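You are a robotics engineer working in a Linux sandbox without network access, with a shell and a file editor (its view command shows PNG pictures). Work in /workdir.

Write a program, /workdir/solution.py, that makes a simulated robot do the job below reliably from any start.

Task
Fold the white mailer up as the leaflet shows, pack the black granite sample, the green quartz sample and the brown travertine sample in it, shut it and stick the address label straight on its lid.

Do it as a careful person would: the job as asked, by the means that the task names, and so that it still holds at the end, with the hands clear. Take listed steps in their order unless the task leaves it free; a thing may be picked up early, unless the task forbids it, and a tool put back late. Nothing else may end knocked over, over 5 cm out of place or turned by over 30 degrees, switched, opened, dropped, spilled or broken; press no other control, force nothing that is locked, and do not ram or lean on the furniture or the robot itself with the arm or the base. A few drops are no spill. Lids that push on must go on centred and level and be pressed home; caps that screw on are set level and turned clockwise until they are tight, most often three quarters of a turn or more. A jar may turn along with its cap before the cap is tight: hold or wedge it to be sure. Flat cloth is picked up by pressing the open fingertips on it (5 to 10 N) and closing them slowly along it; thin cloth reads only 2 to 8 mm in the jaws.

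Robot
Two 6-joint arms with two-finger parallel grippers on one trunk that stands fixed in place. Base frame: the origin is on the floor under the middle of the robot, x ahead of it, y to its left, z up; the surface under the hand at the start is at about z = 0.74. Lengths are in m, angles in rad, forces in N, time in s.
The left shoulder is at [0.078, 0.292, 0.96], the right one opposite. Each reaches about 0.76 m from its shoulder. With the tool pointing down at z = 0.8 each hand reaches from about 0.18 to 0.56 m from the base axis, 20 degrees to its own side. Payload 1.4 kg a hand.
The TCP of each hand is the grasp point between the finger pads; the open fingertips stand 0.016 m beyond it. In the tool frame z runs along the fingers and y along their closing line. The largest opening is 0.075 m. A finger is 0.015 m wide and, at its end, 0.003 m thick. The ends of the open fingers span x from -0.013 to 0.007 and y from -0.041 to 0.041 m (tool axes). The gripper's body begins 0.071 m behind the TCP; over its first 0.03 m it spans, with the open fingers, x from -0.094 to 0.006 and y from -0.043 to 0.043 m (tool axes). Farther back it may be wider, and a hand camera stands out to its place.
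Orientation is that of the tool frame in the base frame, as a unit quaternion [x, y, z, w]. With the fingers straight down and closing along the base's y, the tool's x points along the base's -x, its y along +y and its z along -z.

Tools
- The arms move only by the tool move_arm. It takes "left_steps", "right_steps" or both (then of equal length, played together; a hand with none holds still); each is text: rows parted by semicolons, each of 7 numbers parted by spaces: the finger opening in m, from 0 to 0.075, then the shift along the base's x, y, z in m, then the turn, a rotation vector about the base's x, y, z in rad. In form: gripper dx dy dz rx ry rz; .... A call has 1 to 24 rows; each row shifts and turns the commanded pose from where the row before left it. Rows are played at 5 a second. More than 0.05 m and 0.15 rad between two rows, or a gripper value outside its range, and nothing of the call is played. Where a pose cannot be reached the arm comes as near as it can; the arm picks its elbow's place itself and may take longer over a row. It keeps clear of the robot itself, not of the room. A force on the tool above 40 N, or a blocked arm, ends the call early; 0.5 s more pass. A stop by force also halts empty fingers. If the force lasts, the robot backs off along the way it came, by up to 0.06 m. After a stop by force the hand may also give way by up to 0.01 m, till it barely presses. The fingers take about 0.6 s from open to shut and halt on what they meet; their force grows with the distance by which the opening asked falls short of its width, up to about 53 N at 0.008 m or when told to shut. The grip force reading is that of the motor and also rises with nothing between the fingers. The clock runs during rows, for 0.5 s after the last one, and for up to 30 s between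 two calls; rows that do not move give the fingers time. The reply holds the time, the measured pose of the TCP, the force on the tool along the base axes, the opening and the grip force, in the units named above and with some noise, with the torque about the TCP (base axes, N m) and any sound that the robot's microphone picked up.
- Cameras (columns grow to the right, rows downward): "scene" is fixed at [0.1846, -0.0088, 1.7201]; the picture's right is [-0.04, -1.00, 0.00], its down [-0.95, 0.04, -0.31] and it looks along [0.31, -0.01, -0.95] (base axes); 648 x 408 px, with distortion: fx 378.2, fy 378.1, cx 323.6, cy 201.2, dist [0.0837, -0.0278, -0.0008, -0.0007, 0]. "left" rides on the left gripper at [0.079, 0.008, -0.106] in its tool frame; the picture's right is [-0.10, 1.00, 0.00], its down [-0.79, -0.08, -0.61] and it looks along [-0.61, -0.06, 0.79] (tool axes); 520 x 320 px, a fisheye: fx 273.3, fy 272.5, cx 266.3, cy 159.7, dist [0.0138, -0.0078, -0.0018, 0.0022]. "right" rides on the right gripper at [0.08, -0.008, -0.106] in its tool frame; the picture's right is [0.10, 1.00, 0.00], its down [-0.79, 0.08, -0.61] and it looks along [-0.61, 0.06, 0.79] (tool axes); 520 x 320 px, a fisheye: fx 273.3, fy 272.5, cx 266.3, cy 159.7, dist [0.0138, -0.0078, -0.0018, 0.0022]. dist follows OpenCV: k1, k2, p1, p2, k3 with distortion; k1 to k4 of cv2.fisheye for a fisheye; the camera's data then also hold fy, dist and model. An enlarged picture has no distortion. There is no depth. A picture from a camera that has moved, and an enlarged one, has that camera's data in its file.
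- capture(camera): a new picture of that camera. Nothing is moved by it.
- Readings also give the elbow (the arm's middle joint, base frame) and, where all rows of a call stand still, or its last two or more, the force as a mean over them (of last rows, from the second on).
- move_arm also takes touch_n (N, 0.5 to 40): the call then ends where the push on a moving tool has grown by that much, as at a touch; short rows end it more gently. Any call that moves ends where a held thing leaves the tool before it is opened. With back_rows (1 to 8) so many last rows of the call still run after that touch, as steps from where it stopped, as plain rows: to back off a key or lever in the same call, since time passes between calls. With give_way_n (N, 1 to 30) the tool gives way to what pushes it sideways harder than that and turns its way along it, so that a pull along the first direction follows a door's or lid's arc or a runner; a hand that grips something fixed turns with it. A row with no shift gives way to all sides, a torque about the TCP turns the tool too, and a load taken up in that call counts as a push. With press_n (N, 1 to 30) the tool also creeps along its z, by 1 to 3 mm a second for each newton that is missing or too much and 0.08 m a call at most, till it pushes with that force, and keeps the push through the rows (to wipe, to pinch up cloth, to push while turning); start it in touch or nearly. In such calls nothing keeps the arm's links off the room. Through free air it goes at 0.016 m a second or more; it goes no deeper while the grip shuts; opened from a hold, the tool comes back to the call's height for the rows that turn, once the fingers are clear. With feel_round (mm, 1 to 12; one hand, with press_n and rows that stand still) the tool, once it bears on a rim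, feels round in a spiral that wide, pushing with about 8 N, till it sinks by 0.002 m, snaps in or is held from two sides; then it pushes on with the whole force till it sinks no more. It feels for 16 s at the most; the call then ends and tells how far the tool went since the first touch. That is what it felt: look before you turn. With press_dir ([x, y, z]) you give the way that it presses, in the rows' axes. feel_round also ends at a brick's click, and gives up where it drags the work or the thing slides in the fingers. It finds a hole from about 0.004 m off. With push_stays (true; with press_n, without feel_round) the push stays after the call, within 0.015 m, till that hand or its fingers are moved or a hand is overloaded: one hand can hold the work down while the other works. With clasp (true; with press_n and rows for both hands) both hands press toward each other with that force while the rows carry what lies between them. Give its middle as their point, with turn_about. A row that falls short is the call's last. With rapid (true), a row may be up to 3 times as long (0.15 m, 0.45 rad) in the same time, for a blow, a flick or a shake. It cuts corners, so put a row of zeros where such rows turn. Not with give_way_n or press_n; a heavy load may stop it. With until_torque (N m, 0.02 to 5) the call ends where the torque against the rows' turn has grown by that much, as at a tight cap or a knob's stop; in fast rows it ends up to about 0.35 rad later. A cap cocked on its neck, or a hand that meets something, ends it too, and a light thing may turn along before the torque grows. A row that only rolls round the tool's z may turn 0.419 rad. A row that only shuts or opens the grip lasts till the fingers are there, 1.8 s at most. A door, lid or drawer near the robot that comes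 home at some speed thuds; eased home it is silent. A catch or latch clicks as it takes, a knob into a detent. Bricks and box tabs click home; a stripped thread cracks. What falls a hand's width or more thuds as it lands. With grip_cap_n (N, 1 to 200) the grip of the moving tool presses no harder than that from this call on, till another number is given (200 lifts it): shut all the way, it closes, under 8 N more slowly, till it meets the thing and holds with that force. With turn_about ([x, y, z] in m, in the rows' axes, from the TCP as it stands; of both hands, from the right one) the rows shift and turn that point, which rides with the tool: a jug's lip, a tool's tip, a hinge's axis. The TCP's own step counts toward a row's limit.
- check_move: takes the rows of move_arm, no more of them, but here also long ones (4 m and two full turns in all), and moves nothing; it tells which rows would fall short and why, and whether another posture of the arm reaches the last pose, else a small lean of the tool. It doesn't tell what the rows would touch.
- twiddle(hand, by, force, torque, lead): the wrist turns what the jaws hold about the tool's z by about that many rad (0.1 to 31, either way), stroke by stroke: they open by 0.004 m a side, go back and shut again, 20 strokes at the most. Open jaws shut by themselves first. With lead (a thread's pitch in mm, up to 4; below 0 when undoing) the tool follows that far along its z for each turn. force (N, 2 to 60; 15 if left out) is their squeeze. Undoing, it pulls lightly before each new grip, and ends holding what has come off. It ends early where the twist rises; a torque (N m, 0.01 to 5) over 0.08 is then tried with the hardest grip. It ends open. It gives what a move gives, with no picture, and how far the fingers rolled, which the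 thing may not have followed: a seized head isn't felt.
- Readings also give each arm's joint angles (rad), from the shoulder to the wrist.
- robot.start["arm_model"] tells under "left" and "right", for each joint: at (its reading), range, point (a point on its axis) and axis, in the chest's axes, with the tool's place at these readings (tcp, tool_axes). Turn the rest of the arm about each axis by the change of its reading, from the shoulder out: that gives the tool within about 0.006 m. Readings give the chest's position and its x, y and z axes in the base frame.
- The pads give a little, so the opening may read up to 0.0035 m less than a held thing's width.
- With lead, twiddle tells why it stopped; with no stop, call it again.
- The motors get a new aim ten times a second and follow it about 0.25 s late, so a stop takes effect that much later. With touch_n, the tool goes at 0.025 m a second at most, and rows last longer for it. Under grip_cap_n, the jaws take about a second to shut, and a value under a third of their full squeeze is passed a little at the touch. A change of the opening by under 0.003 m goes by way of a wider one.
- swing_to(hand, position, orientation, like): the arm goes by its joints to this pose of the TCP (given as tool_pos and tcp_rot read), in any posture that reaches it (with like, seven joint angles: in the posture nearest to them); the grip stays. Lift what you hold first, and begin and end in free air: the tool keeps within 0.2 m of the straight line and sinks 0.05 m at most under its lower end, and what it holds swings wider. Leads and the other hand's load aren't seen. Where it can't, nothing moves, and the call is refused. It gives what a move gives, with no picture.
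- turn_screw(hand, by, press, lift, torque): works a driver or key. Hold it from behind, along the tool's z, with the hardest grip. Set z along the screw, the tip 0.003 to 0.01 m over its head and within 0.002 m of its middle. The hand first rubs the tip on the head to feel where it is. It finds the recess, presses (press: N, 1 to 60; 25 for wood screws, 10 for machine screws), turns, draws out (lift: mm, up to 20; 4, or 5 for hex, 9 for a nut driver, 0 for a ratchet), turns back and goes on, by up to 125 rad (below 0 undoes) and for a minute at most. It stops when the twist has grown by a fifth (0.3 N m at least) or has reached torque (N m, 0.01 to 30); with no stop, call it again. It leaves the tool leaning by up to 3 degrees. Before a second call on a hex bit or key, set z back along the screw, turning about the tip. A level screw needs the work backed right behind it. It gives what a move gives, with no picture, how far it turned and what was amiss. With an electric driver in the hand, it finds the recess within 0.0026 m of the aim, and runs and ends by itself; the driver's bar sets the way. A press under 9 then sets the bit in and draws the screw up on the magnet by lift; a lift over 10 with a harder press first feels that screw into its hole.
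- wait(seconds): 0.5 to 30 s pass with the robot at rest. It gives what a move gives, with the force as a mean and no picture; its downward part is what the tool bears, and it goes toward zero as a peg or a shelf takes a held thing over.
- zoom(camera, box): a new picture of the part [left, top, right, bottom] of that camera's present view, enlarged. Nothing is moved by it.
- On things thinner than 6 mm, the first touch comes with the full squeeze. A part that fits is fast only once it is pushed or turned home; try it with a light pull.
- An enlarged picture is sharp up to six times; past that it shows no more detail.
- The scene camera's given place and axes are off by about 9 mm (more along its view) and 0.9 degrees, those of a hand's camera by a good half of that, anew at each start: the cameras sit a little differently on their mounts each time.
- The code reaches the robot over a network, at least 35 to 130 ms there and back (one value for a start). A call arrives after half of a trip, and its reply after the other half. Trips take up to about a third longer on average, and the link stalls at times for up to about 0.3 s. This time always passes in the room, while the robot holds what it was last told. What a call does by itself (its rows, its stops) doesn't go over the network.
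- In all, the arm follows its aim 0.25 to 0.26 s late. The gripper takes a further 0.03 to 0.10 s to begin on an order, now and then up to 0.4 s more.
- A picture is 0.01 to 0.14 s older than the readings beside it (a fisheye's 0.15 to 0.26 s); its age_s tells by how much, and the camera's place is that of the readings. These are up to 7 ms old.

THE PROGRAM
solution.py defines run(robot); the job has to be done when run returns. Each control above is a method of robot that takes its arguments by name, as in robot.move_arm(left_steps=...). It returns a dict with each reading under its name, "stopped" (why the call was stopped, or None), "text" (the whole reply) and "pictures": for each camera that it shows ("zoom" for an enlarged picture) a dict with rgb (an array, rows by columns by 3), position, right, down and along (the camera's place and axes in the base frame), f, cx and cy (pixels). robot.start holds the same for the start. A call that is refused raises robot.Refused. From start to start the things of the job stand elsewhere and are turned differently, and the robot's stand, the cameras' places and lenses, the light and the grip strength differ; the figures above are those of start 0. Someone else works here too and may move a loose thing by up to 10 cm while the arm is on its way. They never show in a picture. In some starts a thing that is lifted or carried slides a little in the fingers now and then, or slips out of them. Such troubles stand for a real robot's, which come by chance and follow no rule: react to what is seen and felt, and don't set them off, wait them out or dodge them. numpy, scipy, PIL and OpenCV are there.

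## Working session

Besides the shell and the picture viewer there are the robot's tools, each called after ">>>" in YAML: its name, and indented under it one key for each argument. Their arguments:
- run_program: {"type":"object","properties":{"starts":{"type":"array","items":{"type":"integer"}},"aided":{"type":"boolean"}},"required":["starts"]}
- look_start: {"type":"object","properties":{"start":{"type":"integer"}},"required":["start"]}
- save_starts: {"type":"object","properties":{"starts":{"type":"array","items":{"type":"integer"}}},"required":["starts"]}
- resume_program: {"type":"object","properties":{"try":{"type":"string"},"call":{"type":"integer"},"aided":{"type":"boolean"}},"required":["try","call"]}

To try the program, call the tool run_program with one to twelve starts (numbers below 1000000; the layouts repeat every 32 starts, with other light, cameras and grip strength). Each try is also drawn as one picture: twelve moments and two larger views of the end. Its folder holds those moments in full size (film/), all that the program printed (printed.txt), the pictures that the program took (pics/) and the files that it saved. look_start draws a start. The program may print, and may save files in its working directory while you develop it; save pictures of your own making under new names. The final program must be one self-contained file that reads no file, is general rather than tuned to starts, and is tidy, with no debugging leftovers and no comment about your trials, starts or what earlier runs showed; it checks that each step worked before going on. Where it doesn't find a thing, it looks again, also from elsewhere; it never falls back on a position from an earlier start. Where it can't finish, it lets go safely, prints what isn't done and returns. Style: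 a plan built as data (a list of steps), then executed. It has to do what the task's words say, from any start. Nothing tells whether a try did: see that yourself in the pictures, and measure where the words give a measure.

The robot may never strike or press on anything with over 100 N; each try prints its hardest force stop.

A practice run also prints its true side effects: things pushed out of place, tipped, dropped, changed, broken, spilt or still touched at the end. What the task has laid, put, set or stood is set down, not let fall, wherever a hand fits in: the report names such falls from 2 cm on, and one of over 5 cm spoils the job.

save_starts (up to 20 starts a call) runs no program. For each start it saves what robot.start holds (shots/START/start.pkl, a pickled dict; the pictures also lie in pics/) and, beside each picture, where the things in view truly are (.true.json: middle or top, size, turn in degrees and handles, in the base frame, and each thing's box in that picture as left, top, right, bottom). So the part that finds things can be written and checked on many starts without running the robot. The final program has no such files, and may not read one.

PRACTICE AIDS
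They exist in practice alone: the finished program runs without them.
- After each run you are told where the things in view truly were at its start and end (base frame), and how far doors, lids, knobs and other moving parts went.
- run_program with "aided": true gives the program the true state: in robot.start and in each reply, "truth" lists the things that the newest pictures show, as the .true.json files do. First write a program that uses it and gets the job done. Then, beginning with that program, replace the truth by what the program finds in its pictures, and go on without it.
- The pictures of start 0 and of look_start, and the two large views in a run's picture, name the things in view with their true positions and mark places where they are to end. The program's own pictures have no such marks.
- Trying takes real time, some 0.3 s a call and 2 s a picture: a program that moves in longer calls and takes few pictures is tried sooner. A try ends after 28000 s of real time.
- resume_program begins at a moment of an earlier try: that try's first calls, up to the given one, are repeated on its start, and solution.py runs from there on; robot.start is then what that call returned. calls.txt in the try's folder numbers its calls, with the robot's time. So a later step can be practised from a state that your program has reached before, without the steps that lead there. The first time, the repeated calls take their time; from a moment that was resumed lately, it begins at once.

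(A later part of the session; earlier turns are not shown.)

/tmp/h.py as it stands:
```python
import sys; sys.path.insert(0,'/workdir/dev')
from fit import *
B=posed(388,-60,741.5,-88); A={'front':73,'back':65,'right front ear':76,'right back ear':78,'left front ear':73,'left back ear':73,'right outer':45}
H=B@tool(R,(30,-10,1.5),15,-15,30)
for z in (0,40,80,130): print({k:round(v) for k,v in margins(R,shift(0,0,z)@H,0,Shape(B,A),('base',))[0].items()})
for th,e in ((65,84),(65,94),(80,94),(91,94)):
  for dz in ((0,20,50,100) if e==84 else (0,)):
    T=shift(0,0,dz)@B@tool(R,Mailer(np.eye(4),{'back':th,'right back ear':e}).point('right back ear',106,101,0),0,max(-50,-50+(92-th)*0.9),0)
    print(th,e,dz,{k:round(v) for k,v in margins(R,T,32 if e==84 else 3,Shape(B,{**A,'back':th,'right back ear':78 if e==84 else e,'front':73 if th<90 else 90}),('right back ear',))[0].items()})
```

```bash
cd /workdir && cp -r src /tmp/src102; grep TROUBLE runs/10[12]_start*/log.txt | cut -c6-220; grep -c SHORT runs/102_start*/log.txt | tr '\n' ' '; grep -h -A0 "LBL\|label turn" runs/101_start17/log.txt | cut -c1-120
```

```text
101_start17/log.txt:[675 1026s] TROUBLE the label does not lie straight on the lid smooth_label:218 require:12
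102_start42/log.txt:[69 116s] TROUBLE the left hand has missed the green quartz sample clear_stones:169 park_stone:124 pick_stone:75 grip:308
102_start48/log.txt:[212 290s] TROUBLE stopped in row 4 (right hand): the force on the tool passed its limit at 40 N (the readings are from after the fold_ends:189 take_up:108 hold_base:85 bear_down:15 press:301 go:
102_start48/log.txt:[231 326s] TROUBLE stopped in row 3 (left hand): the held thing left the tool; the commanded pose is now the measured one clear_stones:169 park_stone:124 pick_stone:77 go:254 move:63 move:229
102_start48/log.txt:[570 863s] TROUBLE stopped in row 2 (left hand): the force on the tool passed its limit at 40 N (the readings are from after the  lock_side:352 jaws:274 go:254 move:63 move:229
102_start48/log.txt:[595 908s] TROUBLE the right hand has missed the back ear lock_side:347 roll_side:329 brace_walls:295 require:12
102_start48/log.txt:[616 943s] TROUBLE the right hand has missed the back ear lock_side:347 roll_side:329 brace_walls:295 require:12
102_start49/log.txt:[411 704s] TROUBLE stopped in row 3 (left hand): the held thing left the tool; the commanded pose is now the measured one pack_stone:206 pick_stone:77 go:254 move:63 move:229
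102_start50/log.txt:[77 117s] TROUBLE the left hand has missed the black granite sample clear_stones:169 park_stone:124 pick_stone:75 grip:308
102_start50/log.txt:[386 648s] TROUBLE stopped in row 3 (left hand): the held thing left the tool; the commanded pose is now the measured one pack_stone:207 approach:62 travel:44 travel:271 go:254 move:63 move:229
102_start50/log.txt:[429 714s] TROUBLE the black granite sample does not stay in place pack_stone:206 pick_stone:64
102_start50/log.txt:[493 826s] TROUBLE the black granite sample does not stay in place pack_stone:205 park_stone:124 pick_stone:64
102_start52/log.txt:[97 155s] TROUBLE stopped in row 8 (left hand): the held thing left the tool; the commanded pose is now the measured one clear_stones:169 park_stone:126 travel:44 travel:271 go:254 move:63 move:2
102_start53/log.txt:[167 291s] TROUBLE the mailer is not in sight fold_ends:194 set_down:184 look:56 require:12
102_start53/log.txt:[189 324s] TROUBLE the mailer is not in sight slide_blank:68 <genexpr>:68 slide_once:36 look:56 require:12
102_start53/log.txt:[212 355s] TROUBLE the mailer is not in sight slide_blank:68 <genexpr>:68 slide_once:36 look:56 require:12
102_start54/log.txt:[62 100s] TROUBLE the left hand has missed the green quartz sample clear_stones:169 park_stone:124 pick_stone:75 grip:308
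102_start55/log.txt:[343 611s] TROUBLE stopped in row 3 (left hand): the arm was blocked (hand on something outside); the commanded pose is now the m lock_side:368 release:80 jaws:274 go:254 move:63 move:229
102_start55/log.txt:[375 668s] TROUBLE the left side has not clicked home lock_side:371
102_start55/log.txt:[404 714s] TROUBLE the left side has not clicked home lock_side:371
102_start59/log.txt:[597 1022s] TROUBLE the label does not lie straight on the lid smooth_label:218 require:12
runs/102_start36/log.txt:0 runs/102_start42/log.txt:1 runs/102_start44/log.txt:0 runs/102_start47/log.txt:0 runs/102_start48/log.txt:0 runs/102_start49/log.txt:0 runs/102_start50/log.txt:0 runs/102_start52/log.txt:0 runs/102_start53/log.txt:0 runs/102_start54/log.txt:0 runs/102_start55/log.txt:6 runs/102_start59/log.txt:1 [580 941s]    LBL (21 -11 117) tilt 28 yaw 2 l(-487 -201 180) r(17 -37 129)
--
[585 943s]    LBL (21 -5 118) tilt 27 yaw 1 l(-487 -201 180) r(17 -31 129)
[588 943s] label turn 1.0 true 1.1 tilt 28 at (3 1 -2)
--
[589 944s]    LBL (21 -3 119) tilt 27 yaw 0 l(-487 -201 180) r(17 -30 130)
--
[592 945s]    LBL (24 -5 100) tilt 28 yaw 0 l(-487 -201 180) r(18 -32 112)
--
[595 946s]    LBL (22 -3 92) tilt 23 yaw 1 l(-487 -203 180) r(19 -30 102)
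--
[598 948s]    LBL (22 -1 88) tilt 17 yaw 0 l(-487 -201 180) r(18 -31 93)
--
[601 949s]    LBL (20 -2 82) tilt 8 yaw 2 l(-487 -203 180) r(18 -31 82)
--
[604 954s]    LBL (20 -2 83) tilt 8 yaw 1 l(18 24 106) r(18 -31 82)
--
[607 955s]    LBL (20 -2 83) tilt 8 yaw 1 l(19 23 86) r(18 -31 82)
--
[610 956s]    LBL (20 -1 83) tilt 8 yaw 1 l(17 22 86) r(18 -31 82)
--
[613 957s]    LBL (20 -1 82) tilt 8 yaw 1 l(18 22 78) r(18 -31 82)
--
[616 960s]    LBL (20 -2 82) tilt 8 yaw 1 l(18 21 75) r(18 -31 82)
--
[619 961s]    LBL (19 -2 80) tilt 5 yaw 2 l(18 21 75) r(18 -31 83)
--
[622 964s]    LBL (28 -36 80) tilt 7 yaw 4 l(18 22 75) r(26 -65 81)
--
[625 966s]    LBL (32 -48 118) tilt 26 yaw 5 l(18 22 75) r(30 -74 133)
--
[628 967s]    LBL (32 -49 116) tilt 27 yaw 5 l(16 23 108) r(30 -75 133)
--
[675 1026s] label turn None true -55.3 tilt 90 at (380 -119 74)
--
[678 1033s]    LBL (4 -8 116) tilt 28 yaw 27 l(-485 -201 181) r(18 -33 130)
--
[683 1034s]    LBL (3 -6 116) tilt 28 yaw 26 l(-485 -201 181) r(18 -31 130)
[686 1034s] label turn 27.5 true 24.7 tilt 28 at (-16 1 -2)
--
[687 1038s]    LBL (17 -3 112) tilt 39 yaw 10 l(-485 -201 181) r(16 -32 127)
--
[690 1039s]    LBL (15 -2 102) tilt 33 yaw 10 l(-486 -200 181) r(17 -32 112)
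--
[693 1040s]    LBL (13 0 96) tilt 26 yaw 10 l(-486 -200 181) r(17 -31 101)
--
[696 1041s]    LBL (12 0 90) tilt 22 yaw 11 l(-486 -200 181) r(17 -32 92)
--
[699 1042s]    LBL (11 1 86) tilt 20 yaw 11 l(-486 -200 181) r(17 -32 84)
--
[702 1048s]    LBL (11 1 86) tilt 20 yaw 11 l(17 21 104) r(17 -32 84)
--
[705 1049s]    LBL (11 1 86) tilt 20 yaw 11 l(17 23 87) r(17 -32 84)
--
[708 1050s]    LBL (11 1 86) tilt 20 yaw 11 l(16 22 86) r(17 -32 84)
--
[711 1051s]    LBL (11 1 86) tilt 20 yaw 11 l(17 21 84) r(17 -32 85)
--
[714 1054s]    LBL (12 1 86) tilt 20 yaw 10 l(17 21 81) r(17 -31 85)
--
[717 1056s]    LBL (17 -0 80) tilt 3 yaw -0 l(17 21 76) r(17 -32 84)
--
[720 1059s]    LBL (17 -2 75) tilt 3 yaw -0 l(17 21 75) r(10 -67 83)
--
[723 1060s]    LBL (17 -2 74) tilt 3 yaw -0 l(17 21 75) r(12 -74 121)
--
[726 1061s]    LBL (17 -2 74) tilt 3 yaw -0 l(17 22 109) r(11 -74 121)
--
[772 1120s] label turn 0.0 true -0.2 tilt 2 at (-0 -0 -1)
```

```bash
cd /workdir && sed -n '/^def fold_ear/,$p' src/i_fold.py
```

```text
def fold_ear(job, hand, end):
    """Pushes an ear in, well past square, so that it stays there."""
    arms, ear = job.arms, "%s %s ear" % (hand, end)
    if job.box.angles[ear] > 62:
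        return
    hold_base(job, OTHER[hand], [ear_push(job.seen_by(hand), wall, angle) for wall in EAR_LEANS for angle in (75, 145)] + [chain_push(100)])
    now = max(job.box.angles[ear], 0)
    job.approach(hand, up(30, behind(70, ear_push(job.seen_by(hand), end, now, 28))), 0)
    box = job.seen_by(hand)
    start = job.on(hand, ear_push(box, end, now, 28))
    arms.go(hand, up(8, start))
    arms.settle({hand: start})
    job.bending = {ear: 80}
    arms.go(hand, *job.on(hand, [ear_push(box, end, angle) for angle in np.linspace(now, 145, 8)]), step=12)
    arms.wait(7)
    arms.go(hand, *job.on(hand, [ear_push(box, end, angle) for angle in (115, 90, 65, 50)]), step=15)
    arms.go(hand, job.on(hand, up(30, behind(70, ear_push(box, end, 45, 12)))))
    job.eyes.expect({end: job.box.angles[end]}, 5)
    job.check_bend(hand)
    require(job.box.angles[ear] > 62, "the %s has not stayed in" % ear)


def hold_side(job, hand):
    """Grips a finished side and bears down on it."""
    if job.holder == (hand, "side"):
        return
    job.release()
    job.approach(hand, behind(75, SIDE_SEAT), 26)
    job.arms.go(hand, job.on(hand, SIDE_SEAT), step=15)
    job.arms.jaws(hand, 11)
    job.arms.touch(hand, 30)
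    job.arms.press(hand, 16)
    job.arms.grip(hand, 5, 12, "the side")
    job.holder = (hand, "side")


def spread_ears(job, hand):
    """Pushes both ears of the second side in again, once the first side keeps their walls upright."""
    arms, ears = job.arms, ["%s %s ear" % (hand, end) for end in EAR_LEANS]
    if job.box.angles[hand + " outer"] > 25:
        return
    hold_side(job, OTHER[hand])
    job.approach(hand, up(60, ears_spread(50)[0]), 28)
    for angles, pause in (((50, 70, 90, 105, 120, 135, 150, 160), 6), ((150, 135, 120, 105, 90, 70), 0.5)):
        poses, gaps = zip(*map(ears_spread, angles))
        arms.go(hand, *job.on(hand, poses), gap=gaps, step=8)
        arms.wait(pause)
    arms.lift(hand, 70)
    job.eyes.expect(dict.fromkeys(ears, 90), 6)


def raise_side(job, hand):
    """Lifts a side chain and creases it at the base."""
    arms, outer = job.arms, hand + " outer"
    if job.box.angles[outer] > 25:
        return
    if OTHER[hand] in job.locked:
        hold_side(job, OTHER[hand])
    else:
        hold_base(job, OTHER[hand], SCOOP_UNDER + [chain_push(100)])
    get_under(job, hand, [scoop(35, 35, 50, 0, 0, 6)])
    job.bending = {outer: 46}
    arms.go(hand, *job.on(hand, [chain_push(angle) for angle in (30, 45, 60, 75, 90 if job.locked else 100)]), step=15)
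    arms.wait(4)
    arms.go(hand, *job.on(hand, [chain_push(angle) for angle in (80, 60, 40)]), step=15)
    arms.back_off(hand, 60)
    job.check_bend(hand)
    require(job.box.angles[outer] > 25, "the %s side has not stayed up" % hand)


def lean_on_ear(job, hand):
    """Straddles both ears of a side and bears on the front one with the palm, so that the front wall goes with the hand."""
    arms = job.arms
    job.release()
    job.approach(hand, brace(job.box.angles["front"], 86, 75), 36)
    front = job.box.angles["front"]
    arms.go(hand, job.on(hand, brace(front, 86, 15)), step=15)
    arms.settle({hand: job.on(hand, brace(front, 86, 13))})
    job.holder = (hand, "loose")
    require(arms.touch(hand, 35), "the %s hand does not find the front ear" % hand)
    arms.press(hand, 10, job.box.pose[:3, :3] @ (-3 * SIDE[hand], max(0, 74 - front), 0))
    job.eyes.expect({"front": 84, hand + " front ear": 88}, 5)


def brace_walls(job, hand):
    """Sets the front and the back wall nearly upright and holds them so by this hand's two ears."""
    arms, other = job.arms, OTHER[hand]

    def off(end):
        return UPRIGHT[end] - job.box.angles[end]

    for _ in range(3):
        lean_on_ear(job, hand)
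        job.approach(other, up(60, ear_grip(job.box.angles["back"], 84)), 32)
        told, lag = job.box.angles["back"], 2.5
        arms.go(other, job.on(other, ear_grip(told, (job.box.angles[other + " back ear"] + 90) / 2)), step=12)
        arms.go(other, *[job.on(other, ear_grip(told))] * 4, gap=0, grip_cap_n=200)
        require(1 < arms.opening(other) < 5, "the %s hand has missed the back ear" % other)
        for _ in range(5):
            if abs(off("front")) > 1.3:
                arms.press(hand, 10, job.box.pose[:3, 1] * off("front") * 1.1)
            if abs(off("back")) > 1.3:
                angles = np.linspace(told, min(told + off("back") + lag, 100), 4)[1:]
                arms.go(other, *job.on(other, [ear_grip(angle) for angle in angles]), step=6)
                told, lag = angles[-1], 0
            job.eyes.expect({**UPRIGHT, other + " back ear": 90, other + " front ear": 87}, 3)
            job.look(slide=3)
            if max(abs(off(end)) for end in ENDS) < 1.8:
                break
        arms.jaws(hand, 0)
        arms.jaws(other, 22)
        arms.go(other, behind(30, arms.aim[other]), up(60, behind(50, arms.aim[other])))
        job.eyes.expect({hand + " back ear": 90, other + " back ear": 86}, 3)
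        job.look(other, slide=3)
        if all(82.5 < job.box.angles[end] < 91.5 for end in ENDS):
            return
        job.release()
        job.eyes.expect({"front": 72, "back": 66}, 6, or_as_before=True)
    raise Trouble("the walls do not stay upright")


def rolled(job, hand):
    return min(job.box.angles[hand + " outer"], job.box.angles[hand + " inner"]) > 80


def roll_side(job, hand):
    """Rolls a side chain over the ears and curls it down inside them."""
    arms = job.arms
    if job.locked:
        hold_side(job, OTHER[hand])
    else:
        brace_walls(job, OTHER[hand])
    curled = sum(job.box.angles[hand + " " + name] for name in CHAIN) > 112
    outside, *way = ROLL_AGAIN if curled else [ROLL_OUTSIDE] + ROLL_OVER
    job.approach(hand, behind(70, outside), WIDE)
    arms.go(hand, job.on(hand, outside))
    arms.settle({hand: job.on(hand, outside)})
    job.bending = {hand + " outer": 65, hand + " top": 55, hand + " inner": 60}
    arms.go(hand, *job.on(hand, way), step=12)
    for T, gap in zip(job.on(hand, ROLL_DOWN), CURL_GAPS):
        arms.go(hand, T, gap=gap, step=8, grip_cap_n=25)


def lock_side(job, hand):
    """Squeezes a rolled side flat, so that its tabs are over their slots, then eases the grip and bears down till they click."""
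    arms = job.arms
    if rolled(job, hand):
        job.approach(hand, behind(75, SIDE_SEAT), 30)
    else:
        roll_side(job, hand)
    arms.heard = ""
    arms.go(hand, job.on(hand, shift(-5, 0, 0) @ SIDE_SEAT), step=10)
    arms.go(hand, *[job.on(hand, SIDE_SEAT)] * 2, gap=14, grip_cap_n=200)
    for out in (4, 8):
        arms.jaws(hand, 0, grip_cap_n=200)
        if arms.opening(hand) < 12:
            break
        arms.jaws(hand, 30)
        arms.follow({hand: [job.on(hand, shift(out, 0, 0) @ SIDE_SEAT)]}, slack=12)
    for first, ease in ((True, 7), (False, 4), (False, 12), (False, 7)):
        arms.grip(hand, 5, 12, "the side")
        job.bending = {}
        job.eyes.expect({hand + " outer": 90, hand + " top": 70, hand + " inner": 109, **{hand + " %s ear" % end: 90 for end in ENDS}}, 2)
        arms.jaws(hand, 0, grip_cap_n=ease)
        if first:
            arms.touch(hand, 30, 10)
        arms.press(hand, 18)
        if "click" in arms.heard:
            break
        if job.locked:
            job.release()
        arms.jaws(hand, 16)
    else:
        raise Trouble("the %s side has not clicked home" % hand)
    job.eyes.fix({hand + " outer": 90, hand + " top": 88, hand + " inner": 92, **{hand + " %s ear" % end: 90 for end in ENDS}})
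    job.eyes.loose.update(dict.fromkeys(ENDS, 0.4))
    job.locked.append(hand)
    arms.grip(hand, 5, 12, "the side")
    job.release()
    job.holder = (hand, "side")
```

```bash
cd /workdir && for s in 59 49 52 36 42 44 47 54; do echo "-- $s"; grep -h "LBL" runs/102_start$s/log.txt | sed 's/.*LBL//' | awk '{print}' | head -17 | tail -12 | sed -n '2,3p;7,11p' | cut -c1-70; done; grep -h "label turn" runs/102_start59/log.txt
```

```text
-- 59
 (22 -1 84) tilt 9 yaw 1 l(-390 -128 177) r(16 -34 83)
 (22 -1 84) tilt 9 yaw 2 l(15 19 105) r(16 -34 83)
 (22 -1 82) tilt 9 yaw 2 l(17 19 75) r(16 -34 82)
 (23 -2 82) tilt 7 yaw 1 l(17 19 75) r(16 -34 84)
 (30 -35 80) tilt 7 yaw 4 l(17 19 75) r(25 -68 81)
 (33 -49 116) tilt 26 yaw 4 l(17 19 75) r(28 -79 131)
 (33 -50 116) tilt 27 yaw 4 l(15 20 108) r(28 -79 131)
-- 49
 (19 -0 88) tilt 15 yaw 1 l(-496 -162 176) r(19 -23 91)
 (20 1 82) tilt 8 yaw 1 l(-496 -162 176) r(20 -22 83)
 (20 1 83) tilt 8 yaw 1 l(20 31 79) r(20 -22 83)
 (20 1 83) tilt 8 yaw 1 l(20 31 75) r(20 -22 83)
 (20 1 80) tilt 3 yaw 0 l(20 31 75) r(20 -21 83)
 (19 -0 75) tilt 3 yaw 0 l(19 31 74) r(27 -57 81)
 (19 -0 75) tilt 3 yaw 0 l(19 31 74) r(30 -67 132)
-- 52
 (20 -3 86) tilt 14 yaw 1 l(17 -34 91) r(513 -116 177)
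 (20 -3 82) tilt 1 yaw 1 l(18 -35 82) r(513 -116 177)
 (20 -3 81) tilt 1 yaw 1 l(18 -35 81) r(17 20 77)
 (20 -3 80) tilt 2 yaw 1 l(18 -35 81) r(17 19 75)
 (20 -4 80) tilt 1 yaw 1 l(18 -34 83) r(17 19 75)
 (20 -4 74) tilt 1 yaw 1 l(19 -70 81) r(16 19 75)
 (20 -4 74) tilt 1 yaw 1 l(18 -81 131) r(17 19 75)
-- 36
 (18 -2 89) tilt 17 yaw -0 l(19 -35 94) r(494 -199 178)
 (19 -1 83) tilt 8 yaw -0 l(18 -33 82) r(494 -199 178)
 (19 -1 82) tilt 7 yaw -0 l(18 -33 82) r(19 19 77)
 (19 -2 82) tilt 8 yaw -0 l(18 -33 82) r(19 19 74)
 (17 -3 80) tilt 1 yaw 2 l(18 -33 82) r(19 19 74)
 (17 -4 74) tilt 1 yaw 2 l(10 -67 81) r(19 19 74)
 (17 -4 74) tilt 1 yaw 2 l(7 -77 133) r(19 19 74)
-- 42
 (20 2 88) tilt 15 yaw 1 l(15 -23 92) r(494 -182 178)
 (19 2 82) tilt 6 yaw 1 l(16 -24 83) r(494 -182 178)
 (19 2 82) tilt 6 yaw 1 l(16 -24 83) r(15 30 78)
 (19 2 82) tilt 6 yaw 1 l(16 -24 83) r(16 30 77)
 (19 2 80) tilt 3 yaw 1 l(16 -24 83) r(15 30 75)
 (20 1 76) tilt 3 yaw 1 l(26 -57 82) r(15 30 75)
 (19 1 76) tilt 3 yaw 1 l(29 -68 130) r(15 30 75)
-- 44
 (22 -1 88) tilt 15 yaw -1 l(-496 -171 178) r(16 -37 92)
 (23 -2 82) tilt 8 yaw -1 l(-496 -171 178) r(17 -38 83)
 (23 -2 83) tilt 7 yaw -1 l(16 17 80) r(17 -38 83)
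 (23 -2 83) tilt 6 yaw -1 l(17 16 77) r(17 -38 82)
 (22 -3 80) tilt 3 yaw 1 l(17 16 75) r(17 -38 83)
 (22 -4 74) tilt 3 yaw 1 l(17 16 76) r(8 -71 82)
 (22 -4 74) tilt 3 yaw 1 l(17 16 76) r(5 -82 132)
-- 47
 (21 -1 88) tilt 16 yaw 1 l(-396 -111 179) r(20 -33 93)
 (20 -0 82) tilt 7 yaw 1 l(-396 -111 179) r(19 -33 82)
 (20 -0 82) tilt 7 yaw 1 l(20 20 77) r(19 -33 82)
 (20 -0 82) tilt 7 yaw 1 l(20 19 75) r(19 -33 82)
 (21 -2 79) tilt 2 yaw 1 l(20 19 74) r(19 -33 82)
 (21 -3 75) tilt 3 yaw 1 l(20 20 74) r(26 -67 81)
 (21 -2 75) tilt 3 yaw 1 l(20 20 74) r(29 -77 132)
-- 54
 (19 -4 86) tilt 16 yaw -0 l(-395 -106 177) r(17 -35 92)
 (19 -4 82) tilt 9 yaw -0 l(-395 -106 177) r(17 -35 83)
 (20 -4 82) tilt 12 yaw -0 l(18 18 76) r(17 -36 83)
 (20 -4 82) tilt 12 yaw -0 l(19 17 74) r(18 -36 83)
 (20 -5 80) tilt 3 yaw -0 l(19 17 74) r(17 -36 83)
 (20 -5 74) tilt 3 yaw -0 l(19 17 74) r(17 -70 82)
 (20 -5 74) tilt 3 yaw -0 l(19 17 74) r(17 -81 132)
[538 941s] label turn -0.5 true -0.8 tilt 28 at (6 4 0)
[597 1022s] label turn None true 84.3 tilt 90 at (479 -194 72)
[604 1031s] label turn 18.0 true 17.2 tilt 27 at (-7 5 1)
[664 1111s] label turn 1.5 true 1.3 tilt 3 at (2 3 0)
```

```bash
cd /workdir && awk '/== 35/{f=1} f' runs/102_start53/log.txt | sed -n '1,/\[170 /p' | cut -c1-170 | tail -32; grep table runs/102_start53/log.txt | cut -c1-200
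```

```text
[182 324s]     R (482 -51 795) d (-2 -1 2 -0 0 -0) F (-5 -2 0) g0.0
[182 324s]   T  (345 135 790) (-90 76 -5) front=77? back=51? LO=-7
[189 324s] look lr 0.28 FAILED (345 135 -95) front=77 back=51 LO=-7 | err (-8 -41 -10) back:+18? flap:-12 LW:+6 RO:+5? RW:-5 3.0s
[189 324s] TROUBLE the mailer is not in sight slide_blank:68 <genexpr>:68 slide_once:36 look:56 require:12
[189 324s]     L (392 306 793) d (-1 0 0 0 0 -0) F (0 -1 0) g0.0
[189 324s]     R (482 -51 795) d (-2 -1 2 -0 0 -0) F (-5 -2 0) g0.0
[189 324s]   T  (345 135 790) (-90 76 -5) front=77? back=51? LO=-7
[191 330s]     L (279 440 919) d (-1 0 -1 -0 -0 0) F (2 1 -0) g0.0
[191 330s]   T  (328 138 787) (-105 -52 2) front=77? back=51 LO=-7?
[192 336s]     R (281 -439 918) d (1 1 -2 -0 -0 -0) F (3 -2 0) g0.0
[192 336s]   T  (327 139 787) (-105 -52 2) front=77 back=51 LO=-7
[195 336s] look  0.42  (327 139 -107) front=77 back=51 LO=-7 | err (9 -47 1) back:+19 flap:-12? LT:-8 LI:-7 LW:+5 RO:+5? RW:-7? 0.6s
[195 336s] == 30 survey cpu53 wall705
[198 336s] look  0.43  (327 139 -107) front=77 back=51 LO=-7 | err (9 -45 1) back:+19 flap:-12? LT:-9 LI:-9 LW:+5 RO:+5? RW:-7? 0.7s
[200 336s] label 1.89 1.00 (480 -196 -74) err(-11 8 1)
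[200 336s] == 31 find_stones cpu55 wall713
[201 336s] stone black scene True (608 363) err(-21 4 2)
[202 336s] stone green scene True (558 281) err(-19 5 1)
[203 336s] stone brown scene True (626 281) err(-20 6 2)
[203 336s] == 32 choose_places cpu56 wall719
[203 336s] table (196 -294) (919 432) leaflet 672 carrier left stuck [] slide 2 start(340 30 -96) twist(20 0 0) topple(310 -15 4) sides(375 135 -85)
[203 336s] == 33 clear_stones cpu62 wall726
[203 336s] == 34 slide_blank cpu62 wall726
[204 348s]     L (396 306 794) d (2 0 2 0 0 -0) F (-0 0 -1) g0.0
[204 348s]   T  (328 138 787) (-105 -52 2) front=77 back=51 LO=-7
[205 355s]     R (483 -51 795) d (-1 0 2 -0 0 0) F (-4 -2 1) g0.0
[205 355s]   T  (345 135 790) (-90 76 -5) front=77? back=51? LO=-7
[212 355s] look lr 0.29 FAILED (345 135 -95) front=77 back=51 LO=-7 | err (-8 -42 -10) back:+19? flap:-12 LT:-9 LI:-9 LW:+5 RO:+5? RW:-7 3.0s
[212 355s] TROUBLE the mailer is not in sight slide_blank:68 <genexpr>:68 slide_once:36 look:56 require:12
[212 355s]     L (396 306 794) d (2 0 2 0 0 -0) F (-1 0 1) g0.0
[212 355s]     R (483 -51 795) d (-1 0 2 -0 0 0) F (-4 -2 1) g0.0
[212 355s]   T  (345 135 790) (-90 76 -5) front=77? back=51? LO=-7
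[58 79s] table (196 -297) (922 429) leaflet 686 carrier left stuck [] slide 2 start(350 30 -96) twist(20 0 0) topple(310 -15 4) sides(375 135 -85) bl>l30(611 368) br>l30(635 284)
[180 304s] table (196 -294) (919 432) leaflet 672 carrier left stuck [] slide 2 start(340 30 -96) twist(20 0 0) topple(310 -15 4) sides(375 135 -85)
[203 336s] table (196 -294) (919 432) leaflet 672 carrier left stuck [] slide 2 start(340 30 -96) twist(20 0 0) topple(310 -15 4) sides(375 135 -85)
```

```bash
cd /workdir && awk '/== 35/{f=1} f' runs/102_start53/log.txt | grep -E "^\[1(5[4-9]|6[0-7]) " | cut -c1-150 | head -24; for s in 48 52 36 49; do echo; echo $s;  awk '/== 35/{f=1} /== 40/{f=0} f' runs/102_start$s/log.txt | grep "  T " | tail -7 | cut -c1-120; done; sed -n '/^def set_down/,/^def fold_ends/p' src/i_fold.py | head -5 >/dev/null; sed -n '1,9p;53,105p' src/i_fold.py
```

```text
[154 257s]     L (368 176 854) d (14 4 11 -2 -5 5) F (-0 2 2) g2.0
[154 257s]   T  (494 14 852) (121 -40 173) front=77 back=114 lid=10 flap=5 LO=2 LT=2 LI=16
[156 277s]     L (265 150 1039) d (0 -3 6 -2 2 1) F (0 2 -1) g2.0
[156 277s]   T  (201 -15 996) (-100 -45 40) front=77 back=55 flap=5? LO=-30 LT=-5 LI=-3
[157 281s]     L (371 189 1118) d (1 -1 3 -0 0 -1) F (3 1 1) g2.0
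[157 281s]   T  (359 80 968) (-107 5 71) front=77 back=54 flap=5? LO=-27 LT=-5 LI=-9
[158 286s]     L (359 324 781) d (1 -0 5 -1 0 -0) F (-2 -2 2) g2.0
[158 286s]   T  (310 139 756) (-108 -10 3) front=77 back=54 LO=2 LT=7 LI=12
[159 287s]     L (358 324 768) d (-1 -0 2 -0 -0 -0) F (0 2 0) g2.0
[159 287s]   T  (310 139 751) (-108 -9 0) front=77 back=54 LO=2 LT=8 LI=14
[160 290s]     L (355 378 766) d (2 -1 -1 -0 -0 0) F (-1 -2 2) g44.1
[160 290s]   T  (321 142 776) (-107 -36 2) front=77 back=50 LO=-6
[161 291s]     L (354 378 855) d (0 -2 -1 -0 -0 0) F (3 3 -1) g44.1
[161 291s]   T  (327 139 787) (-105 -52 2) front=77 back=51 LO=-7
[167 291s] look l 0.29 FAILED (327 139 -107) front=77 back=51 LO=-7 | err (48 -4 20) back:+9 LO:+7 10.0s
[167 291s] TROUBLE the mailer is not in sight fold_ends:194 set_down:184 look:56 require:12
[167 291s]     L (354 378 855) d (0 -2 -1 -0 -0 0) F (3 3 -1) g44.1
[167 291s]     R (279 -439 922) d (-1 1 2 0 -0 1) F (-0 0 0) g40.3
[167 291s]   T  (327 139 787) (-105 -52 2) front=77 back=51 LO=-7

48
[435 612s]   T  (358 -39 817) (88 -38 172) front=77 back=127 lid=8 LT=2 LI=-3 RO=-7?
[437 632s]   T  (256 -22 923) (-71 -38 47) front=77 back=61 LO=-4 LT=-8 LI=-14 RO=-7?
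[438 636s]   T  (431 77 966) (-88 14 62) front=77 back=61 LO=-6 LT=-11 LI=-17 RO=-7?
[439 641s]   T  (390 128 750) (-88 -1 3) front=77 back=61 LO=2 LT=9 LI=10 RO=-7?
[440 642s]   T  (390 130 742) (-88 0 0) front=77 back=61 LO=2 LT=11 LI=12 RO=-7?
[441 644s]   T  (391 126 742) (-88 0 0) front=77 back=61 RO=-7?
[442 646s]   T  (391 126 742) (-88 0 0) front=77 back=61 RO=-7?

52
[189 309s]   T  (369 1 820) (90 -38 169) front=77 back=126 lid=8 flap=2
[191 330s]   T  (253 3 930) (-63 -36 50) front=77 back=61 flap=2? LO=-8 LT=-9 LI=-10
[192 333s]   T  (379 -20 969) (-90 -0 59) front=77 back=61 flap=2? LO=-10 LT=-11 LI=-12
[193 338s]   T  (377 42 753) (-90 0 5) front=77 back=61 flap=2? LO=2 LT=9 LI=9
[194 339s]   T  (378 44 745) (-90 1 1) front=77 back=61 LO=2 LT=11 LI=11
[195 341s]   T  (379 42 742) (-90 0 0) front=77 back=61
[196 343s]   T  (379 42 742) (-90 0 0) front=77 back=61

36
[174 309s]   T  (384 4 823) (90 -38 -169) front=77 back=126 lid=9 RBE=-2
[176 330s]   T  (266 3 932) (-116 -37 -48) front=77 back=61 RO=-5 RT=-10 RI=-10 RBE=-2
[178 336s]   T  (357 252 968) (-90 -1 -56) front=77 back=61? RO=-7 RT=-11 RI=-12
[179 342s]   T  (360 185 752) (-89 -1 -5) front=77 back=61 RO=2 RT=9 RI=9
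[180 342s]   T  (361 185 745) (-89 -0 -2) front=77 back=61 RO=2 RT=10 RI=11
[181 344s]   T  (362 187 742) (-89 0 0) front=77? back=61?
[182 346s]   T  (362 187 742) (-89 0 0) front=77? back=61?

49
[140 236s]   T  (394 25 823) (94 -38 168) front=78 back=126 lid=9 flap=2 LO=2 LBE=-2
[142 256s]   T  (271 16 936) (-60 -37 47) front=78 back=61 flap=2? LO=-5 LT=-9 LI=-10
[143 261s]   T  (380 -141 973) (-90 -0 56) front=78 back=61 flap=2? LO=-7 LT=-11 LI=-12
[144 266s]   T  (381 -74 752) (-91 -0 5) front=78 back=61 flap=2? LO=2 LT=9 LI=9
[145 266s]   T  (379 -73 746) (-90 0 3) front=78 back=61 flap=2? LO=2 LT=10 LI=10
[146 269s]   T  (380 -73 742) (-91 0 0) front=78 back=61 flap=2?
[147 270s]   T  (380 -73 742) (-91 0 0) front=78 back=61 flap=2?


# ---------------------------------------------------------------- folding the walls

DRAG, UPRIGHT = 11, {"front": 85, "back": 86.5}
PUSHED = np.array([(u, 0, 0) for u in np.arange(-220, 221, 40)] + [(0, v, 0) for v in np.arange(-100, 281, 38)]
                  + [(u, v, 0) for u in (-100, -50, 50, 100) for v in (-90, 90, 180)]) + UP * CARD / 2


            job.look(creep=0)
            if apart(job.box.pose, goal) < 10:
                break
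        eased = {hand: shift((arms.pose(hand) - arms.aim[hand])[:3, 3] * (1, 1, 0)) @ arms.aim[hand] for hand in SIDE}
        arms.move({hand: [up(20, eased[hand]), up(80, eased[hand])] for hand in SIDE})
        job.look(L, R, creep=0)
    return True


def slide_blank(job):
    """Brings the flat blank to where a hand can get under its side."""
    for goal in job.slide:
        for _ in range(3):
            if apart(job.box.pose, goal) > (18 if goal is job.slide[-1] else 30):
                most = min(1, 50 / (1e-6 + abs(between(job.box.pose, goal)[5])))
                require(any(slide_once(job, blend(job.box.pose, goal, most * share)) for share in (1, 0.6, 0.3)), "the blank cannot be slid")


def hold_base(job, hand, others):
    """Bears down on the base with a fingertip, clear of the given poses of the other hand."""
    if job.holder == (hand, "base"):
        return
    job.release()
    holds = job.on(hand, BASE_HOLDS)
    balls = balls_at(hand, joints_for(hand, holds)[0], 0)
    taken = balls_at(OTHER[hand], joints_for(OTHER[hand], job.on(OTHER[hand], others))[0], SCOOP_GAP)
    free = np.min([Room(raised(job.things()), other, floor=0).clearance(balls).min(1) for other in taken], 0)
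    spare = np.minimum(job.arms.spare(hand, holds), job.arms.spare(hand, up(100, holds)))
    best = BASE_HOLDS[np.argmax(np.minimum(spare, free) + (spare + free) / 20)]
    if Room(NOTHING, job.arms.balls(OTHER[hand]), floor=0).clearance(balls_at(hand, joints_for(hand, job.on(hand, up(70, best)))[0], 0)).min() < 40:
        job.travel(OTHER[hand], job.on(OTHER[hand], scoop(-14, 110)))
    job.approach(hand, up(70, best), 0)
    bear_down(job, hand, job.on(hand, best), 18)
    job.holder = (hand, "base")


def get_under(job, hand, then):
    """Works a finger under the end of a flat side chain, and goes on through some more poses."""
    arms = job.arms
    for lower in (0, 2, -2, 4):
        job.approach(hand, scoop(-14, 60), SCOOP_GAP)
        beside = job.on(hand, scoop(-14, 0))
        arms.go(hand, up(12, beside))
        arms.settle({hand: up(12, beside)})
        level = (arms.pose(hand) - beside)[2, 3] if arms.touch(hand, 18, 6) else lower
        arms.go(hand, *up(level, job.on(hand, SCOOP_UP)), step=6)
        arms.go(hand, *up(level, job.on(hand, SCOOP_UNDER[:2])), step=14)
        if SIDE[hand] * job.box.pose[:3, 0] @ (arms.pose(hand) - arms.aim[hand])[:3, 3] > 4:
            return arms.go(hand, *up(level, job.on(hand, SCOOP_UNDER[2:] + then)), step=14)
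    raise Trouble("the %s hand does not get under the card" % hand)


def take_up(job):
```

```bash
cd /workdir && awk '/== 35/{f=1} f' runs/102_start53/log.txt | grep -E "^\[1(3[6-9]|4.|5[0-4]) " | cut -c1-130 | tail -42 | grep -v "  R " ; ls runs/102_start53/film;  awk '/== 35/{f=1} /== 40/{f=0} f' runs/102_start48/log.txt | grep -E "^\[43[0-5] " | cut -c1-130; grep "table" runs/102_start48/log.txt | cut -c1-220
```

```text
[136 207s]     L (332 130 1062) d (-0 2 -7 -0 1 0) F (1 -1 0) g2.0
[136 207s]   T  (431 3 949) (-41 -18 50) LO=-9 LT=-15 LI=-19
[137 208s]     L (333 128 1071) d (0 1 2 0 0 0) F (-2 1 -2) g2.0
[137 208s]   T  (432 3 959) (-41 -17 50) LO=-9 LT=-15 LI=-20
[138 212s]   T  (433 3 959) (-41 -17 50) LO=-9 LT=-15 LI=-20 RO=-2
[140 212s] aloft 0.91 model err (27 -9 44) seen err (-8 2 2) (-0 0 1)
[141 214s]   T  (433 3 959) (-41 -17 50) LO=-9 LT=-15 LI=-20 RO=-2
[142 216s]   T  (432 3 959) (-41 -17 49) LO=-9 LT=-15 LI=-20 RO=-2
[143 218s]   T  (436 1 963) (-41 -17 49) LO=-12 LT=-12 LI=-19 RO=-3 RT=-2
[144 219s]   T  (459 -6 992) (-41 -18 33) LO=-5 LT=-7 LI=-15
[145 224s]     L (360 130 1027) d (-0 -0 2 -0 1 -0) F (-1 0 -2) g2.0
[145 224s]   T  (472 -35 988) (-78 58 25) front=132 LT=-3 LI=-11
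[147 237s]     L (345 124 1051) d (0 -1 3 -0 0 -1) F (2 -0 -0) g2.0
[147 237s]   T  (467 -24 988) (-65 30 28) front=85 LO=-3 LT=-7 LI=-15
[148 238s]   T  (472 -4 965) (-65 30 40) front=77 LO=-6 LT=-12 LI=-20
[149 239s]   T  (472 -4 965) (-65 30 40) front=77 LO=-6 LT=-12 LI=-20
[150 244s]   T  (472 -4 965) (-65 30 40) front=77 LO=-6 LT=-12 LI=-20
[151 249s]     L (298 151 1113) d (-0 -0 1 0 -0 -0) F (-2 -2 -1) g2.0
[151 249s]   T  (310 10 980) (-51 -34 63) front=77 LO=-4 LT=-8 LI=-16
[152 250s]     L (298 151 1112) d (-0 0 -0 0 -0 0) F (1 0 -0) g2.0
[152 250s]   T  (311 10 979) (-50 -35 63) front=77 LO=-4 LT=-8 LI=-15
[154 257s]     L (368 176 854) d (14 4 11 -2 -5 5) F (-0 2 2) g2.0
[154 257s]   T  (494 14 852) (121 -40 173) front=77 back=114 lid=10 flap=5 LO=2 LT=2 LI=16
00_0s.png
01_15s.png
02_56s.png
03_79s.png
04_120s.png
05_151s.png
06_215s.png
07_287s.png
08_308s.png
09_328s.png
10_356s.png
11_358s.png
[430 594s]     R (376 -187 1021) d (0 0 0 -0 0 -0) F (2 -0 0) g40.4
[430 594s]   T  (430 -45 976) (-68 30 39) front=77 back=-2 lid=-2? LO=-5 LT=-11 LI=-20 RO=-7
[431 598s]     R (278 -440 921) d (-2 -0 1 -0 -0 0) F (-2 1 -1) g40.4
[431 598s]   T  (430 -45 976) (-68 30 39) front=77 back=-2 lid=-2 LO=-5 LT=-11 LI=-20 RO=-7?
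[432 604s]     L (299 135 1114) d (1 -0 2 -0 -1 0) F (2 1 0) g2.1
[432 604s]   T  (281 -18 996) (-66 -42 54) front=77 back=-2 lid=-2 LO=-4 LT=-8 LI=-17 RO=-7?
[433 604s]     L (299 136 1113) d (0 0 1 -0 0 0) F (-2 -2 -2) g2.1
[433 604s]   T  (278 -18 996) (-67 -42 54) front=77 back=-2 lid=-2 LO=-4 LT=-8 LI=-16 RO=-7?
[435 612s]     L (355 158 848) d (1 -0 5 -0 -1 1) F (0 0 -1) g2.1
[435 612s]   T  (358 -39 817) (88 -38 172) front=77 back=127 lid=8 LT=2 LI=-3 RO=-7?
[58 83s] table (172 -300) (880 420) leaflet 644 carrier left stuck ['black granite sample'] slide 2 start(340 0 -96) twist(-20 -40 0) topple(310 -30 4) sides(375 135 -85) br>l15(575 308) gr>l30(599 152)
[223 299s] table (169 -300) (880 420) leaflet 644 carrier left stuck [] slide 2 start(340 0 -96) twist(-20 -40 0) topple(310 -30 4) sides(375 135 -85) gr>l30(599 200) bl>l0(359 332) bl>l15(575 380)
[240 330s] table (169 -300) (880 420) leaflet 644 carrier left stuck [] slide 2 start(340 0 -96) twist(-20 -40 0) topple(310 -30 4) sides(375 135 -85) gr>l30(599 200) bl>l0(359 332) bl>l15(575 380)
```

```bash
cd /workdir; wc -l src/*.py; cat dev/build.sh; cat solution.py; grep -n "dab(" src/*.py
```

```text
   215 src/a_geom.py
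   312 src/b_arms.py
   436 src/c_eyes.py
   156 src/d_things.py
   193 src/e_ways.py
   170 src/f_job.py
   158 src/g_places.py
   210 src/h_stones.py
   377 src/i_fold.py
   218 src/j_lid.py
    39 src/y_plan.py
  2484 total
#!/bin/bash
cat /workdir/src/[a-y]_*.py > /workdir/${1:-solution.py}
import sys; sys.path.insert(0,'/workdir/dev')
from h import *
run=runner(PLAN,tries=3)
src/e_ways.py:150:def dab(u, v):
src/j_lid.py:195:    job.travel(other, up(30, lid @ sided(other, dab(0, 24))), 30)
src/j_lid.py:196:    bear_down(job, other, lid @ sided(other, dab(0, 24)), 8)
src/j_lid.py:208:    job.approach(hand, shift(SIDE[hand] * ON_LID[0, 3], 0, 124) @ dab(0, 8), 30, least=0.25)
src/j_lid.py:210:        bear_down(job, hand, job.box.pose @ ON_LID @ sided(hand, dab(u, v)), 8)
```

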